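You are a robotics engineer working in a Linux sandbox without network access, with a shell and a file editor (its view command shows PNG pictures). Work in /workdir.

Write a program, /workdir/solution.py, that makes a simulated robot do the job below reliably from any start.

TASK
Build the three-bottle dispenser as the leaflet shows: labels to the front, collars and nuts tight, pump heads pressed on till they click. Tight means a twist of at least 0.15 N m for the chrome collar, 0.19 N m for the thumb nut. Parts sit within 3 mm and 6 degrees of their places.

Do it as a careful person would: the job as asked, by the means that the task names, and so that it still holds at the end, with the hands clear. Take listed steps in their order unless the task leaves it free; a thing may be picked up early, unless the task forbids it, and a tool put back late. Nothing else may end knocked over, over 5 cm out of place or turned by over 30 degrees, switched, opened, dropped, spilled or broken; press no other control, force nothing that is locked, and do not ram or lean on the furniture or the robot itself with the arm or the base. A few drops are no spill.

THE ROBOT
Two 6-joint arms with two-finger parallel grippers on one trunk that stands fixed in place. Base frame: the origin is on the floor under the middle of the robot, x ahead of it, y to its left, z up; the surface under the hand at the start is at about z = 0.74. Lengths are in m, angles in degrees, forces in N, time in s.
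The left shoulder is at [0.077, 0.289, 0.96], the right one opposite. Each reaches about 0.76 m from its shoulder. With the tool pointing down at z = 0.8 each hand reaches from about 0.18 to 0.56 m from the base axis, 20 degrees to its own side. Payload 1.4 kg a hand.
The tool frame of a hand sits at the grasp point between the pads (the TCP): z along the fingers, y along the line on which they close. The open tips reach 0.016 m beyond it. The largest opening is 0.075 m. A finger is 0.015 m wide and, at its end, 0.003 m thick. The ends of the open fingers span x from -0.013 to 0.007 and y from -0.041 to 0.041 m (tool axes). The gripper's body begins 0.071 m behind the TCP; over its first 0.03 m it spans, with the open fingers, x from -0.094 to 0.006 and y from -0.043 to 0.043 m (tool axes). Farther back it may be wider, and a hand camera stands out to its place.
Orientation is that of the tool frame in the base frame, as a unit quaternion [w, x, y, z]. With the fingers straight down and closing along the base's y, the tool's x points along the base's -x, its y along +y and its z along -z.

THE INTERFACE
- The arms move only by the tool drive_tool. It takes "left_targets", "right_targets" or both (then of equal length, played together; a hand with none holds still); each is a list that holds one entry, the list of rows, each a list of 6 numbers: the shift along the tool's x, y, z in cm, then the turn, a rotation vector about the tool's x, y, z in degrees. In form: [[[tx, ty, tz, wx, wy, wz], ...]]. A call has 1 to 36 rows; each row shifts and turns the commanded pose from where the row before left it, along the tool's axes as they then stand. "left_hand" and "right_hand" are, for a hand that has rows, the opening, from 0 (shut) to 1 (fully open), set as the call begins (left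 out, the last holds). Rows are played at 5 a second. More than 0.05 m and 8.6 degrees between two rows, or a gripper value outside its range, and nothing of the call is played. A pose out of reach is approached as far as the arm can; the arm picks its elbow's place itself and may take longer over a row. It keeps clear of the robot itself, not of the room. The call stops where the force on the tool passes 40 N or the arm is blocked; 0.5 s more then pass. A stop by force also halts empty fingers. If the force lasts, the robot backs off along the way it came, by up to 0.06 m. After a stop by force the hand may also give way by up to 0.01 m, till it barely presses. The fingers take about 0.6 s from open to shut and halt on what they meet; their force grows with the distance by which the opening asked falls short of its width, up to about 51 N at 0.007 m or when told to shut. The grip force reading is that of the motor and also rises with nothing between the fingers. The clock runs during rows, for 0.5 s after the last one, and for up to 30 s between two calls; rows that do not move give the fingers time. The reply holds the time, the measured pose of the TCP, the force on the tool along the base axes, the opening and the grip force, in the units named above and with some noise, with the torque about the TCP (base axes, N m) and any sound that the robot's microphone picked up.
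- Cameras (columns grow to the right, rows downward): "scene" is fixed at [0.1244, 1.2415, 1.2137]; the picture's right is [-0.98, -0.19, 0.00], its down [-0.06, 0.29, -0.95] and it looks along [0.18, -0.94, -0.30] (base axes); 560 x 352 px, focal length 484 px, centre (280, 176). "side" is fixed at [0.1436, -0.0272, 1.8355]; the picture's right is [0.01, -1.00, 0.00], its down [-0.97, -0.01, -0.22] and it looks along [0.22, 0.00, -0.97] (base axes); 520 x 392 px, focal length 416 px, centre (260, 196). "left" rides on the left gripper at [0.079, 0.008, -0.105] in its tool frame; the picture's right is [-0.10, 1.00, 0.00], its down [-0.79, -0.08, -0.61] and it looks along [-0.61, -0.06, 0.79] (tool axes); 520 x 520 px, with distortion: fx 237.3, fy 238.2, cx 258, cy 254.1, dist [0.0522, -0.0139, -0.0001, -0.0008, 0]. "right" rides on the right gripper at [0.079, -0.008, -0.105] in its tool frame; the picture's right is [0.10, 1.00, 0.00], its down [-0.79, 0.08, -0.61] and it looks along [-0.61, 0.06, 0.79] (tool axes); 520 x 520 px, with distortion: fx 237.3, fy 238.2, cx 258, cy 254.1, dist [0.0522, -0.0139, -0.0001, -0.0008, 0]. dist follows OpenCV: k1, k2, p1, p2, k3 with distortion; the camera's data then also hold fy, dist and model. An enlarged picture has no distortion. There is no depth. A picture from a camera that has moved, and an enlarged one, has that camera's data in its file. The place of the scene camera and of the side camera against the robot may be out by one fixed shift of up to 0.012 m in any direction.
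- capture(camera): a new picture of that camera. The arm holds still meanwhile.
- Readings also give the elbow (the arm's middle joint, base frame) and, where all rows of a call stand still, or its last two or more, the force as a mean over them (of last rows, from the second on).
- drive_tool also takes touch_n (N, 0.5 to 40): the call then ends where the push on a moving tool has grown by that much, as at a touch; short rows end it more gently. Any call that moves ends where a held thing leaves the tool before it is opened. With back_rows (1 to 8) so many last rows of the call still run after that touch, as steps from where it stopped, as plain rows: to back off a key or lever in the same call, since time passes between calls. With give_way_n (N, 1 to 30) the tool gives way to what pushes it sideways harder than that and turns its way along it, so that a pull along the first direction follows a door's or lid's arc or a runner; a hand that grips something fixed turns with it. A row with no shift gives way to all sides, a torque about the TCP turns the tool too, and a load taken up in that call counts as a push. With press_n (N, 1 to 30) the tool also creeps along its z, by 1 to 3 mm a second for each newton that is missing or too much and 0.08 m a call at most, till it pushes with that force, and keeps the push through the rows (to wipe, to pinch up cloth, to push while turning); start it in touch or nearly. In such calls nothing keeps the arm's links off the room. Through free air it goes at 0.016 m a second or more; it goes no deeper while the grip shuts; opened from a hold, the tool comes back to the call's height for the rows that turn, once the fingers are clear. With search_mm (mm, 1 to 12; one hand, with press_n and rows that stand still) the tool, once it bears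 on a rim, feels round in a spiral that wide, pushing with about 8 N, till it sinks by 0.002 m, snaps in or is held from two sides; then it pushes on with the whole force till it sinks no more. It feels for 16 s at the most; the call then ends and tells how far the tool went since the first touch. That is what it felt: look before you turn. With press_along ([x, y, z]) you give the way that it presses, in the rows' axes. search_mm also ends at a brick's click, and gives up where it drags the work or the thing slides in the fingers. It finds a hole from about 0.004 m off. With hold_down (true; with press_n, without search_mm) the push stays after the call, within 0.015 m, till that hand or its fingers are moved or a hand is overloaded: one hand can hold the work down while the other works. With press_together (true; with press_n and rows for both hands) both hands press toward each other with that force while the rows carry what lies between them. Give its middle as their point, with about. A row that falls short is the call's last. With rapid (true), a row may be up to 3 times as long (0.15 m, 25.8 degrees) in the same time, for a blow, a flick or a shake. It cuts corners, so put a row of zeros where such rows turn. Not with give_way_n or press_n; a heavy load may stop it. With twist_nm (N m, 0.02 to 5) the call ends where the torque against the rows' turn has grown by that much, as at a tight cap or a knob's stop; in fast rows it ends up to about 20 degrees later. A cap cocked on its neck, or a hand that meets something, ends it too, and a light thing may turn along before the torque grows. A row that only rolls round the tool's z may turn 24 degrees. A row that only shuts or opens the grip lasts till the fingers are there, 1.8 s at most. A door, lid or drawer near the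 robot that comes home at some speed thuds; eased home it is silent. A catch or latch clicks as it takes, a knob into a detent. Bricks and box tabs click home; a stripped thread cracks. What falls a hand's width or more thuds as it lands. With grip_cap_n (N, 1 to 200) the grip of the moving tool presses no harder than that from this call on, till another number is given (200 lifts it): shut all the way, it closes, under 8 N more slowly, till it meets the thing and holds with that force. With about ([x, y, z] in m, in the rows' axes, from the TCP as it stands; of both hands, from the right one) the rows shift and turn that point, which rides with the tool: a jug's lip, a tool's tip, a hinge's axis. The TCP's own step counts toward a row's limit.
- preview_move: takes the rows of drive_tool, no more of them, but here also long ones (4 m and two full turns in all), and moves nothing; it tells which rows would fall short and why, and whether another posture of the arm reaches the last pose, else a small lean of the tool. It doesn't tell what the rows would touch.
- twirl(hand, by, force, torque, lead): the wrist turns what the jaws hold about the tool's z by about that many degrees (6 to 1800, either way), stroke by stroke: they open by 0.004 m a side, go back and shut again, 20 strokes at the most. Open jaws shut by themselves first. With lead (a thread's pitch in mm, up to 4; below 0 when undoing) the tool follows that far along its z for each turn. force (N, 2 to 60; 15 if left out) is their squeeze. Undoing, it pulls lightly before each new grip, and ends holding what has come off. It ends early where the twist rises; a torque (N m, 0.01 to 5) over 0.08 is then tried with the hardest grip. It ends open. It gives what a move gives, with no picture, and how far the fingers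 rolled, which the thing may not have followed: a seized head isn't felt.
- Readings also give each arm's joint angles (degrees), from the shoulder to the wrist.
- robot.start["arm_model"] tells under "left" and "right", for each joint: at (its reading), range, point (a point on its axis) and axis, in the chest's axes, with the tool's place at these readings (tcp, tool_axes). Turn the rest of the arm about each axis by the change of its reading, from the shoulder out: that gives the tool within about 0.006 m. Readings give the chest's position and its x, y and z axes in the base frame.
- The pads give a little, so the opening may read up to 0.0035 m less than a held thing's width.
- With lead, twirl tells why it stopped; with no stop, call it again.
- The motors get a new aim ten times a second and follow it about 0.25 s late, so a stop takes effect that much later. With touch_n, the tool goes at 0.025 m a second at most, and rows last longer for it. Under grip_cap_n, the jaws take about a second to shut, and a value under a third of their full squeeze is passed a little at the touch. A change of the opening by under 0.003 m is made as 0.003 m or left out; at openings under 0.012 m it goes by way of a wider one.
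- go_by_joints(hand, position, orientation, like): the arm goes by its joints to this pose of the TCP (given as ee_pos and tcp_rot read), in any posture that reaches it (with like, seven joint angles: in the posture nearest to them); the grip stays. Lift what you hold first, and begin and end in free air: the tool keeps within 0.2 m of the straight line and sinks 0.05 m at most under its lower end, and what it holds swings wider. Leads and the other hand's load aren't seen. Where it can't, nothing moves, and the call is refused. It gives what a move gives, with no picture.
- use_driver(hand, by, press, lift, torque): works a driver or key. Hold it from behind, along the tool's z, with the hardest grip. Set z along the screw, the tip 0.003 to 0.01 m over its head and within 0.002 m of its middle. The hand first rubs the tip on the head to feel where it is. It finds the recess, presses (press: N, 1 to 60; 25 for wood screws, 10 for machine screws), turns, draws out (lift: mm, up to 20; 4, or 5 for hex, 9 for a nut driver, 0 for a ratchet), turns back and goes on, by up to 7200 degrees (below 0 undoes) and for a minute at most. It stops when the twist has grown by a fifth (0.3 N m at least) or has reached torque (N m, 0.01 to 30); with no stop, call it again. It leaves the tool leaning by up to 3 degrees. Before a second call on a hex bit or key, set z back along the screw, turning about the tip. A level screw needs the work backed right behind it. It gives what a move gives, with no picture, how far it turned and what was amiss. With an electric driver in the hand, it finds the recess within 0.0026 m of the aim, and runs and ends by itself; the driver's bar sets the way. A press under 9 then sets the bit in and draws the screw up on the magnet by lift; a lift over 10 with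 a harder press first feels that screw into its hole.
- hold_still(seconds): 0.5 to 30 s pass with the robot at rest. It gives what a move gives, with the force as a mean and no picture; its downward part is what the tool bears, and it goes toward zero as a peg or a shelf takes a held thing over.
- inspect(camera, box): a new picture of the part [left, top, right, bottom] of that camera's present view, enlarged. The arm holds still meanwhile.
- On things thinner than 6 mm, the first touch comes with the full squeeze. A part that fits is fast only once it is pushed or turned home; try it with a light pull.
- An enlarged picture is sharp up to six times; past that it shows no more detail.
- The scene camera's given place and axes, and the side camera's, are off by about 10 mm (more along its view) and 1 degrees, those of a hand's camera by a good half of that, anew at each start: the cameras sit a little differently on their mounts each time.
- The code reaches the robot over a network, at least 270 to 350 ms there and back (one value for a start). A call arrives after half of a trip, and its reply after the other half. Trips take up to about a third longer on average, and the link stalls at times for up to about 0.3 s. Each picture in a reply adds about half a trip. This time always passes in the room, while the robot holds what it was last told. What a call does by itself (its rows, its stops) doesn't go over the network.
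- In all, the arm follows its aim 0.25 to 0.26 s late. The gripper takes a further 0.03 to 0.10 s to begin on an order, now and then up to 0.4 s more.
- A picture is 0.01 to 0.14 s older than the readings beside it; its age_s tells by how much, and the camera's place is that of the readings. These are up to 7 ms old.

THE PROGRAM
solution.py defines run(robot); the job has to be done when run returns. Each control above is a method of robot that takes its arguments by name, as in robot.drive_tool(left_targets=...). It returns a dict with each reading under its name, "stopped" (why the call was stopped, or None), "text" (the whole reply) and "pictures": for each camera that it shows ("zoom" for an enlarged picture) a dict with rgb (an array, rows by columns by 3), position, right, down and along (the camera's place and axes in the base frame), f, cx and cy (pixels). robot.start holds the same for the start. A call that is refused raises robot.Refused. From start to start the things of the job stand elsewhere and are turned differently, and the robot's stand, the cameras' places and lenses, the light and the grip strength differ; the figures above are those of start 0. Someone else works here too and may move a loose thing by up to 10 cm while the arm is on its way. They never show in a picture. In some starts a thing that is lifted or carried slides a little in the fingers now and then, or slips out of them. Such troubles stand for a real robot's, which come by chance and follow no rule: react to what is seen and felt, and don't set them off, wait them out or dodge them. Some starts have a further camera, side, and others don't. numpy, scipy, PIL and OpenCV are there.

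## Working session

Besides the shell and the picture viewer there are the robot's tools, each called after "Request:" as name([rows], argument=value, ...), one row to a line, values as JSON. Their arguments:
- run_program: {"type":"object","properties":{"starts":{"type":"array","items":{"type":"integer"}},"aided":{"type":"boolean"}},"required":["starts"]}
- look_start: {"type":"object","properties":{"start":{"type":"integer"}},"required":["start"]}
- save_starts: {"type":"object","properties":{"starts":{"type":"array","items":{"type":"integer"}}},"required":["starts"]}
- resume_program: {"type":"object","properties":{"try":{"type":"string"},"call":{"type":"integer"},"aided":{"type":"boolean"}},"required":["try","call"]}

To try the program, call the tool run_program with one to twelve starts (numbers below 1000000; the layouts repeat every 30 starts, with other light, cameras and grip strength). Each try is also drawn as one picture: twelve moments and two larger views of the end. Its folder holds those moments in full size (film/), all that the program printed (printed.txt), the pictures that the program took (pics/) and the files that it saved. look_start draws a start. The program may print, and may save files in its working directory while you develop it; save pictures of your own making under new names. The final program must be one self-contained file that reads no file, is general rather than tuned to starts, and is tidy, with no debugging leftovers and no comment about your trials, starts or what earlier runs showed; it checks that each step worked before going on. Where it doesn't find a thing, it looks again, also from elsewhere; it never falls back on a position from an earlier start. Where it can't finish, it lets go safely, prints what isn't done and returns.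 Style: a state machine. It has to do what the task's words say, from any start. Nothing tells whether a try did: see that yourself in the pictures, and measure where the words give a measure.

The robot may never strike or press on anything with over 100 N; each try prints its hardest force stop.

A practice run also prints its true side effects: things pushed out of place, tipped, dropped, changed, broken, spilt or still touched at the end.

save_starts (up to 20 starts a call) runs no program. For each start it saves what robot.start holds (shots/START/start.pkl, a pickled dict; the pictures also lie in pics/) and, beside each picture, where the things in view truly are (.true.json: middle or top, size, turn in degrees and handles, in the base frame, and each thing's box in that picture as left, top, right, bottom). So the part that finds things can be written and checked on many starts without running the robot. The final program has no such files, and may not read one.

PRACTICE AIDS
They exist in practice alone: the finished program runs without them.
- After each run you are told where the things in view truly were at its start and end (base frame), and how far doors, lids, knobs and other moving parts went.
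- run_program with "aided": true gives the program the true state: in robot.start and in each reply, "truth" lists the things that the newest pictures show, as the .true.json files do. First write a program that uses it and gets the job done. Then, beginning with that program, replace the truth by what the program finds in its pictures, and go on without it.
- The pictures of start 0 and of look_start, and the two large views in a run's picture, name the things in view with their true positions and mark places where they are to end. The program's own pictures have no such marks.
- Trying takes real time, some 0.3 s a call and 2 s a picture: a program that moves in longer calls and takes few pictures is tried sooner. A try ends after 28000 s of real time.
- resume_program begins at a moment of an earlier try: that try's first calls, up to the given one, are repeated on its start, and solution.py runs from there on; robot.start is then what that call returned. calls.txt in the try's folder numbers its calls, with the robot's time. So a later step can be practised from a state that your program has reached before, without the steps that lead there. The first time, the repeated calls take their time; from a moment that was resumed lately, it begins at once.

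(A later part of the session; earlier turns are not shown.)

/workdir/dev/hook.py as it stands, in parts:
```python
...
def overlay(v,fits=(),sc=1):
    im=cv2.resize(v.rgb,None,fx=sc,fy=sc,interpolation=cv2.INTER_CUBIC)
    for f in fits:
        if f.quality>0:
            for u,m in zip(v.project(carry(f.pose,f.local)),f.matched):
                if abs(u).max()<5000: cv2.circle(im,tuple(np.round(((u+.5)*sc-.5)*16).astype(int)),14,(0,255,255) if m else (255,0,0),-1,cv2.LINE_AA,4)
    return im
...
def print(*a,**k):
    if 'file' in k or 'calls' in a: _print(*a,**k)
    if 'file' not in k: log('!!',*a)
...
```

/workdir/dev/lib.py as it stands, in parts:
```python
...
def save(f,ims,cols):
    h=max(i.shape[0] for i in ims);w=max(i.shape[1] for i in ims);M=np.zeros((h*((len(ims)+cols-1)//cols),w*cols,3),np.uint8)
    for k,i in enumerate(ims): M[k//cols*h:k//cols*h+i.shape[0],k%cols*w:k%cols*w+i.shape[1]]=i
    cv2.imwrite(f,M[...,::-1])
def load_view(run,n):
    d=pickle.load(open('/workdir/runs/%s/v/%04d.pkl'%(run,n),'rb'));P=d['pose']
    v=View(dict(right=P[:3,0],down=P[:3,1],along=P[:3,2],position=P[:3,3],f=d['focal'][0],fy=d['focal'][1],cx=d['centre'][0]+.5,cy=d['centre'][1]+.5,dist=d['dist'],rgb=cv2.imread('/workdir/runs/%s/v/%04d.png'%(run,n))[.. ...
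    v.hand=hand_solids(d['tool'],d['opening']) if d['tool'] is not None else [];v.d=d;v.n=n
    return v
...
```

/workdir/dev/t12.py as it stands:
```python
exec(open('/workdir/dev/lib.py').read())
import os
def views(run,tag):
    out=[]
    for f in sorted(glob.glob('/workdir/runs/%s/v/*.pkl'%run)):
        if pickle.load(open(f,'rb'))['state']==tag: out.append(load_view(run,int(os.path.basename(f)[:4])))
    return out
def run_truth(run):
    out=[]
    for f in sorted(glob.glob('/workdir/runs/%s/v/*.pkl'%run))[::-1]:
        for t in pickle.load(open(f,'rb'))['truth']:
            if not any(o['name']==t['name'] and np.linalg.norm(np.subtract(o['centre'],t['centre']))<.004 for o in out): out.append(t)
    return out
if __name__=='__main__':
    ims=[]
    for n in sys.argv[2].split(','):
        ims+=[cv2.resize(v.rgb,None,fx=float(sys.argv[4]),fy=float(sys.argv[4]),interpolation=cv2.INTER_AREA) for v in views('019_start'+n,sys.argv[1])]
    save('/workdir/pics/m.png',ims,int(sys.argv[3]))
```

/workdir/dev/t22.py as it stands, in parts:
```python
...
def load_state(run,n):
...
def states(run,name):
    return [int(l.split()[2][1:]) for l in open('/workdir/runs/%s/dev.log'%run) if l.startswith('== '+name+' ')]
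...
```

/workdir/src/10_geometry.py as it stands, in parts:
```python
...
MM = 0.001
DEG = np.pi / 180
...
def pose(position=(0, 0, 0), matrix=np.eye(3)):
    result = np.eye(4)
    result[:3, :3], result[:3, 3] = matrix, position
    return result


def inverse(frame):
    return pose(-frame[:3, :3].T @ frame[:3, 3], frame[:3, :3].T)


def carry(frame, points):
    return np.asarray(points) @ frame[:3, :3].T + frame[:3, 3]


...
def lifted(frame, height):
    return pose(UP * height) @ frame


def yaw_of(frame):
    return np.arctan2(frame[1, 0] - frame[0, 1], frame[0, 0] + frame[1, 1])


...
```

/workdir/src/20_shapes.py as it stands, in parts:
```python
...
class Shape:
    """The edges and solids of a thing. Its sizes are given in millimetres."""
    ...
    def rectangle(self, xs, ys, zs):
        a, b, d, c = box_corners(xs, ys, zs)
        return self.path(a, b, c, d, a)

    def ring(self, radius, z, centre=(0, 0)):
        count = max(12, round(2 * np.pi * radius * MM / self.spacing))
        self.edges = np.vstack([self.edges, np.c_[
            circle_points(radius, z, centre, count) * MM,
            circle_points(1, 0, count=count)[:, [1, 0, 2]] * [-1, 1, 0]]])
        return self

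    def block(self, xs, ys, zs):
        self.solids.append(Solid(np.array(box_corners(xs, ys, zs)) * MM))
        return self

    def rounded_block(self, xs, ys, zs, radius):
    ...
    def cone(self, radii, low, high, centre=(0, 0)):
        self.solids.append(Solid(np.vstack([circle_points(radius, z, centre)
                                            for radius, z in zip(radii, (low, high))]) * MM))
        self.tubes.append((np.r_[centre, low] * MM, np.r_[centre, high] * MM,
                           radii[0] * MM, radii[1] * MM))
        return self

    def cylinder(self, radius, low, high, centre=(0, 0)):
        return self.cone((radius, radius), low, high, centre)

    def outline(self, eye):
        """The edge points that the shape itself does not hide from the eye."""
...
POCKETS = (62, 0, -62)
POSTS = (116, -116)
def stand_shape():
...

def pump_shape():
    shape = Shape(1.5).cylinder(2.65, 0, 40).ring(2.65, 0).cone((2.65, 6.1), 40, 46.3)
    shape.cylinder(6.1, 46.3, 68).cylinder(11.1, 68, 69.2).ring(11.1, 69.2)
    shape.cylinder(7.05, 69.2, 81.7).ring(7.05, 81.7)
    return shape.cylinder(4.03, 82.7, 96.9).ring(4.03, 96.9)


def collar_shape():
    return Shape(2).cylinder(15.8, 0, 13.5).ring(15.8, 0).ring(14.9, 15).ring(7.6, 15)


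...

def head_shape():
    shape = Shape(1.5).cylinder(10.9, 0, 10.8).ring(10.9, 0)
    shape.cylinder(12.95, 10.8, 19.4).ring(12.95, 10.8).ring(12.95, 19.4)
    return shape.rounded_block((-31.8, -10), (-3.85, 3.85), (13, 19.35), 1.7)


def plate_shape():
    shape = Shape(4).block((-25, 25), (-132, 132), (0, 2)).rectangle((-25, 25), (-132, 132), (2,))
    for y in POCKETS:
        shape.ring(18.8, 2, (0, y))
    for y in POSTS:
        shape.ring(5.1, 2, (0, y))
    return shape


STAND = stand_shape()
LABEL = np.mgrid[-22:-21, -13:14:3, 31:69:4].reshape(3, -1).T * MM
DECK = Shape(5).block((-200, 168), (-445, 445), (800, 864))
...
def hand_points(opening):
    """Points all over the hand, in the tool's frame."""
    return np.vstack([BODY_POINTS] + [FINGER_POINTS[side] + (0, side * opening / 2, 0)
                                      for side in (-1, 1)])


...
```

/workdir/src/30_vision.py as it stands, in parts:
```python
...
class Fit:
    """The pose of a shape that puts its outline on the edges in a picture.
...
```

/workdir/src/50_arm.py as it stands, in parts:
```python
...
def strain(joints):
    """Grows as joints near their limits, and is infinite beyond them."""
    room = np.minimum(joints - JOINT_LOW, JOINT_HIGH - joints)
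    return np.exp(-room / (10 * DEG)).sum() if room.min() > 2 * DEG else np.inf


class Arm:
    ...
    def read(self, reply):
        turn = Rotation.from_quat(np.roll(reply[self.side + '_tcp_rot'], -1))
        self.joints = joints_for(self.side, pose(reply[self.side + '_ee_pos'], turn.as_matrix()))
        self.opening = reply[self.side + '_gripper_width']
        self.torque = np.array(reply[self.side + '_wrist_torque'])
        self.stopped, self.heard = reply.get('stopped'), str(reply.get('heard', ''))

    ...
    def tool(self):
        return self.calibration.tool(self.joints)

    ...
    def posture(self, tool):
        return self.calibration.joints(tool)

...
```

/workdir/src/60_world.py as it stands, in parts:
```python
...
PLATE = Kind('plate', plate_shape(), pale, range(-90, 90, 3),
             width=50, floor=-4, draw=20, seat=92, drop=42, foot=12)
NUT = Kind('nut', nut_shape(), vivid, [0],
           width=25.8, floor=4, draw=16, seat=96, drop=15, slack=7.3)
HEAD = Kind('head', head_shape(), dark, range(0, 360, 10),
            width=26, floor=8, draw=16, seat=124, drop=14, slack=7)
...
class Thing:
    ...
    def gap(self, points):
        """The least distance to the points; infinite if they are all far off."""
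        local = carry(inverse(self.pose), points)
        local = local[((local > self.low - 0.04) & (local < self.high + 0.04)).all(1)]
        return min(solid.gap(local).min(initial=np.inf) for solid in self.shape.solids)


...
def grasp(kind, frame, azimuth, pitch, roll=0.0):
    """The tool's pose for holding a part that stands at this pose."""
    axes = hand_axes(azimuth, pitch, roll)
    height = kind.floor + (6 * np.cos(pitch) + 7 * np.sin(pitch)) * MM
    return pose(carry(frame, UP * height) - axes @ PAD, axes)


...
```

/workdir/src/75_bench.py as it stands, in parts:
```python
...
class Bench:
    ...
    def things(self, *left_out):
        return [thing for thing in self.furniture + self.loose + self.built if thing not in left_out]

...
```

```bash
cd /workdir && python3 - <<'E'
import json
for t in json.load(open('shots/0/pics/000_side.true.json'))['things']:
    if any(k in t['name'] for k in('head','pump','plate','nut','collar','soap')): print({k:v for k,v in t.items() if 'box' not in k})
E
cat > dev/t26.py <<'E'
exec(open('/workdir/dev/t12.py').read().split("if __name__")[0])
ims=[]
for run,n in (('023_start8',381),):
    v=load_view(run,n);im=np.clip((v.rgb/255.)**.55*255,0,255).astype(np.uint8);v.rgb=im
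    f=v.d['fits'][0];o=HEAD.shape.outline(carry(inverse(f['pose']),v.pose[:3,3]))
    ims.append(overlay(v,sc=2,pts=carry(f['pose'],o[:,:3]))[250:950,100:900])
vs=[v for v in views('023_start14','grip') if v.d['fits'] and v.d['fits'][0]['shape']=='head'];v=vs[0]
v.rgb=np.clip((v.rgb/255.)**.55*255,0,255).astype(np.uint8);f=v.d['fits'][0];o=HEAD.shape.outline(carry(inverse(f['pose']),v.pose[:3,3]))
ims.append(overlay(v,sc=2,pts=carry(f['pose'],o[:,:3]))[150:850,100:900])
save('/workdir/pics/m.png',ims,2)
E
python3 dev/t26.py
```

```text
{'name': 'white pump', 'centre': [0.5, -0.202, 0.795], 'size': [0.022, 0.022, 0.098], 'yaw': -90.0, 'tilt': 0, 'foot_top_z': [0.746, 0.844]}
{'name': 'white pump', 'centre': [0.5, -0.25, 0.795], 'size': [0.022, 0.022, 0.098], 'yaw': -90.0, 'tilt': 0, 'foot_top_z': [0.746, 0.844]}
{'name': 'square hand soap bottle', 'centre': [0.227, 0.171, 0.789], 'size': [0.044, 0.044, 0.098], 'yaw': -53.0, 'tilt': 0, 'foot_top_z': [0.74, 0.838]}
{'name': 'white pump', 'centre': [0.5, -0.298, 0.795], 'size': [0.022, 0.022, 0.098], 'yaw': -90.0, 'tilt': 0, 'foot_top_z': [0.746, 0.844]}
{'name': 'locking plate', 'centre': [0.48, 0.35, 0.754], 'size': [0.264, 0.05, 0.004], 'yaw': -90.0, 'tilt': 0, 'foot_top_z': [0.752, 0.756]}
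{'name': 'chrome collar', 'centre': [0.453, -0.095, 0.747], 'size': [0.032, 0.032, 0.015], 'yaw': 56.0, 'tilt': 0, 'foot_top_z': [0.74, 0.755]}
{'name': 'pump head', 'centre': [0.246, -0.066, 0.75], 'size': [0.026, 0.045, 0.021], 'yaw': -116.0, 'tilt': 0, 'foot_top_z': [0.74, 0.761]}
{'name': 'chrome collar', 'centre': [0.36, -0.182, 0.747], 'size': [0.032, 0.032, 0.015], 'yaw': -69.0, 'tilt': 0, 'foot_top_z': [0.74, 0.755]}
{'name': 'pump head', 'centre': [0.286, -0.233, 0.75], 'size': [0.026, 0.045, 0.021], 'yaw': -78.0, 'tilt': 0, 'foot_top_z': [0.74, 0.761]}
{'name': 'chrome collar', 'centre': [0.398, -0.338, 0.747], 'size': [0.032, 0.032, 0.015], 'yaw': -56.0, 'tilt': 0, 'foot_top_z': [0.74, 0.755]}
{'name': 'pump head', 'centre': [0.299, -0.34, 0.75], 'size': [0.026, 0.045, 0.021], 'yaw': -63.0, 'tilt': 0, 'foot_top_z': [0.74, 0.761]}
{'name': 'thumb nut', 'centre': [0.268, -0.144, 0.747], 'size': [0.026, 0.026, 0.014], 'yaw': -102.0, 'tilt': 0, 'foot_top_z': [0.74, 0.754]}
{'name': 'thumb nut', 'centre': [0.223, -0.327, 0.747], 'size': [0.026, 0.026, 0.014], 'yaw': -134.0, 'tilt': 0, 'foot_top_z': [0.74, 0.754]}
```

View /workdir/pics/m.png

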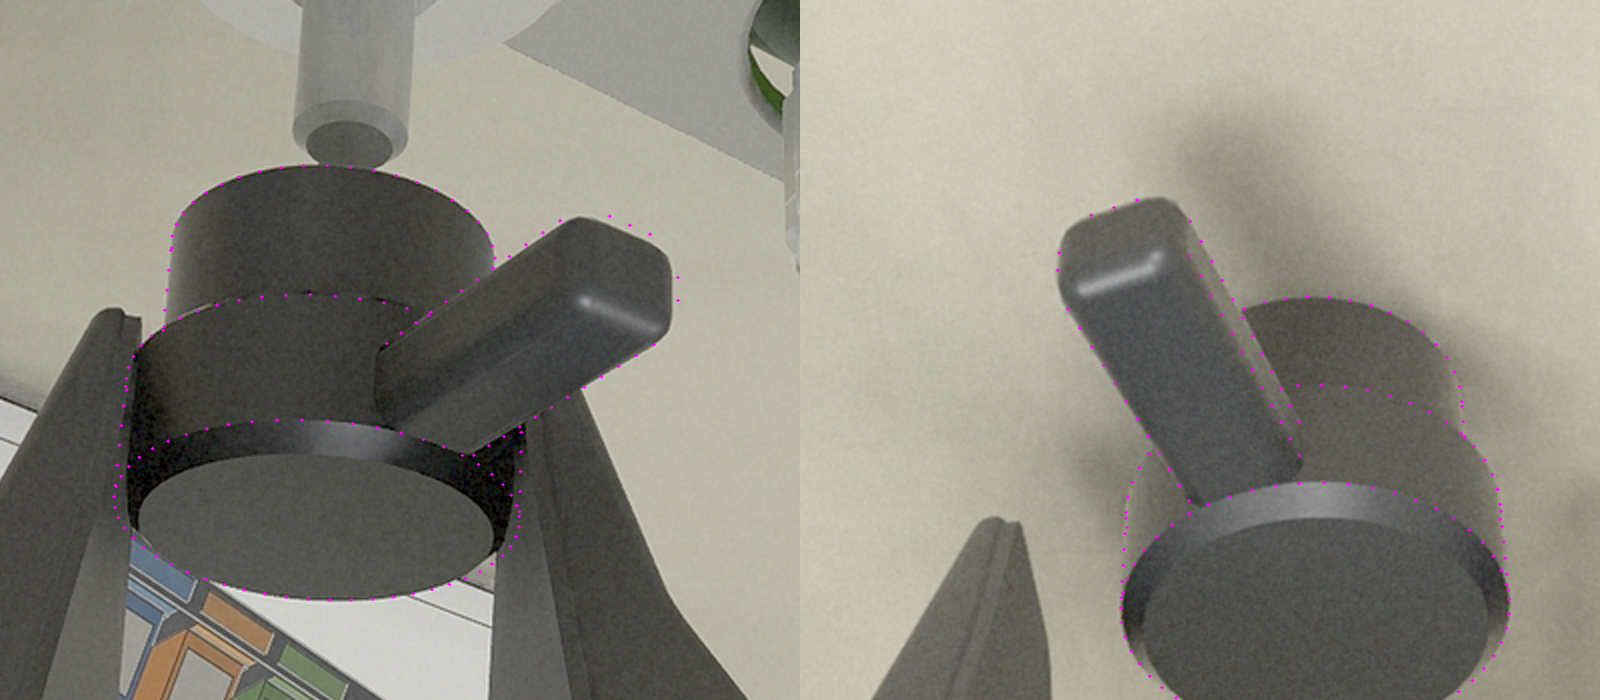

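```bash
cd /workdir && python3 - <<'E'
def sub(f,a,b):
    s=open(f).read();assert s.count(a)==1,(f,a,s.count(a));open(f,'w').write(s.replace(a,b))
s=open('src/20_shapes.py').read()
a=s.index('def pump_shape');b=s.index('def collar_shape')
s=s[:a]+'''def pump_shape():
    shape = Shape(1.5).cylinder(2.65, 0.5, 41.7).ring(2.65, 0.5).cone((2.65, 6), 41.7, 47.7)
    shape.cylinder(6, 47.7, 68).cylinder(11.05, 68, 69.5).ring(11.05, 69.5)
    shape.cylinder(7, 69.5, 82).ring(7, 82).cone((7, 6), 82, 83).ring(6, 83)
    return shape.cylinder(4, 83, 97).ring(4, 97).cone((4, 3), 97, 98).ring(3, 98)


'''+s[b:]
a=s.index('def head_shape');b=s.index('STAND = stand_shape()')
s=s[:a]+'''def head_shape():
    shape = Shape(1.5).cylinder(10.9, 0, 10.8).ring(10.9, 0)
    shape.cylinder(13, 10.8, 19.45).ring(13, 10.8).ring(13, 19.45)
    shape.cone((13, 11.5), 19.45, 21).ring(11.5, 21)
    return shape.rounded_block((-31.9, -10), (-3.87, 3.87), (13.1, 19.4), 1.7)


def plate_shape():
    shape = Shape(4).block((-25, 25), (-132, 132), (0, 4)).rectangle((-25, 25), (-132, 132), (4,))
    for y in POCKETS:
        shape.ring(18.7, 4, (0, y))
    for y in POSTS:
        shape.ring(4.6, 4, (0, y))
    return shape


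'''+s[b:]
open('src/20_shapes.py','w').write(s)
E
cat > dev/t28.py <<'E'
exec(open('/workdir/dev/t22.py').read().split("if __name__")[0])
v=load_view('023_start12',303);x=v.d['fits'][0];tool=v.d['tool']
for wide in (1,3,5,8):
    sp=np.kron(np.eye(2),tool[:3,:3])*np.r_[np.array([1.5*wide,.5,1.5*wide**.5])*MM,np.array([.7,3*wide**.5,1.5])*DEG]
    t0=time.time();f=Fit(v,PLATE.shape,x['guess'],sp,(),x['pivot']);print(wide,f.quality,f.twist[:3]/MM,f.twist[3:]/DEG,time.time()-t0)
for dx in range(-30,31,6):
    f=Fit(v,PLATE.shape,pose(x['guess'][:3,1]*dx*MM)@x['guess'],x['spread']*1.5,(),x['pivot']);print(dx,'%.2f'%f.quality,(f.pose-x['guess'])[:3,3]/MM)
b=load_state('023_start6',states('023_start6','choose')[-2]);print(b.deck.pose[:3,3],yaw_of(b.deck.pose)/DEG,b.stand.pose[:3,3])
for th in b.loose:
    if th.kind is NUT:
        print(th.pose[:3,3],carry(inverse(b.deck.pose),th.pose[:3,3]));arm=b.arms[1]
        for p in (-20,-10,0,16,30,42):
            print(p,' '.join('%d:%s/%d'%(az,'%.1f'%max(strain(arm.posture(lifted(T,h))) for h in (0,.025)),min(min(t.gap(carry(lifted(T,h),hand_points(.04))) for t in b.things(th) for h in (0,.025))/MM,99)) for az in range(-90,166,15) for T in [grasp(NUT,th.pose,az*DEG,p*DEG)] if strain(arm.posture(T))<9))
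E
python3 dev/t28.py
```

```text
1 0.6161616161616161 [-0.33  0.92 -5.1 ] [ 0.89 -0.08 -0.35] 0.03765535354614258
3 0.6515151515151515 [-0.36  1.15 -5.31] [ 1.01 -0.16 -0.35] 0.03424882888793945
5 0.6702127659574468 [ -0.58 -10.56  -5.29] [ 0.82 -0.01 -0.35] 0.035479068756103516
8 0.86 [-0.   17.57 -5.19] [ 1.15  0.29 -0.35] 0.04060006141662598
-30 0.61 [ -1.03 -35.14  -5.49]
-24 0.51 [  1.66 -23.14   1.93]
-18 0.63 [ -0.67 -16.52  -5.56]
-12 0.66 [ -0.59 -10.55  -5.22]
-6 0.63 [-0.5  -7.42 -5.44]
0 0.51 [1.82 0.07 1.57]
6 0.61 [-0.36  1.89 -5.12]
12 0.86 [-0.01 17.53 -5.22]
18 0.83 [ 0.33 18.34 -3.94]
24 0.85 [ 0.33 18.41 -3.9 ]
30 0.66 [ 0.01 26.61 -4.09]
[-0.01  0.    0.  ] 2.3596673849526977 [0.36 0.01 0.74]
[ 0.2  -0.2   0.74] [ 0.2  -0.21  0.74]
-20 -75:0.4/-9 -60:0.2/-2 -45:0.1/7 -30:0.1/8 -15:0.0/8 0:0.0/8 15:0.0/8 30:0.0/8 45:0.0/8 60:0.0/0 75:0.0/-7 90:0.1/-13 105:0.1/-31 120:0.2/-31 135:0.3/-31 150:0.6/-31
-10 -75:0.6/-12 -60:0.3/-7 -45:0.2/0 -30:0.1/3 -15:0.1/3 0:0.1/3 15:0.1/3 30:0.1/3 45:0.1/2 60:0.1/-5 75:0.1/-11 90:0.1/-13 105:0.2/-31 120:0.3/-31 135:0.4/-31 150:0.7/-31
0 -90:1.5/-17 -75:0.7/-14 -60:0.4/-13 -45:0.3/-8 -30:0.3/-5 -15:0.2/-5 0:0.2/-5 15:0.2/-5 30:0.2/-5 45:0.2/-6 60:0.2/-12 75:0.2/-14 90:0.2/-14 105:0.3/-31 120:0.4/-31 135:0.5/-31 150:0.8/-31
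16 -60:0.6/-31 -45:0.5/-31 -30:0.5/-31 -15:0.6/-31 0:0.7/-31 15:0.7/-31 30:0.7/-31 45:0.7/-31 60:0.7/-29 75:0.6/-29 90:0.6/-15 105:0.5/-26 120:0.5/-30 135:0.7/-31
30 -45:0.6/-31 -30:0.7/-31 105:0.6/-18 120:0.7/-23
42 -30:0.8/-31 105:0.8/-14
```

```bash
cd /workdir && ls && ls src dev runs | head -120 && wc -l src/*
```

```text
build.py
dev
mont.py
pics
runs
shots
solution.py
src
start0
dev:
cal0.pkl
cal1.pkl
dims.py
exp.py
exp_full.py
exp_noscrew.py
hook.py
kin0.py
lib.py
sum.py
t1.py
t10.py
t11.py
t12.py
t13.py
t14.py
t15.py
t16.py
t17.py
t18.py
t19.py
t2.py
t20.py
t21.py
t22.py
t23.py
t24.py
t25.py
t26.py
t27.py
t28.py
t3.py
t4.py
t5.py
t6.py
t7.py
t8.py
t9.py
truth.py
vis0.py

runs:
002_start0
003_start0
004_start0
005_start0
006_start0
007_start1
008_start1
009_start1
010_start1
011_start0
012_start0
013_start0
014_start0
015_start0
016_start2
016_start3
016_start4
016_start5
016_start6
016_start7
017_start2
017_start3
017_start4
017_start5
018_start0
018_start1
018_start3
018_start4
019_start10
019_start11
019_start2
019_start5
019_start6
019_start7
019_start8
019_start9
020_start5
020_start6
020_start7
020_start8
021_start5
022_start10
022_start11
022_start12
022_start13
022_start6
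022_start7
022_start8
022_start9
023_start12
023_start14
023_start6
023_start8
024_start8

src:
10_geometry.py
20_shapes.py
30_vision.py
40_kinematics.py
50_arm.py
60_world.py
65_find.py
70_plan.py
75_bench.py
80_job.py
  153 src/10_geometry.py
  176 src/20_shapes.py
  195 src/30_vision.py
  134 src/40_kinematics.py
  122 src/50_arm.py
  193 src/60_world.py
  121 src/65_find.py
  151 src/70_plan.py
  117 src/75_bench.py
  436 src/80_job.py
 1798 total
```

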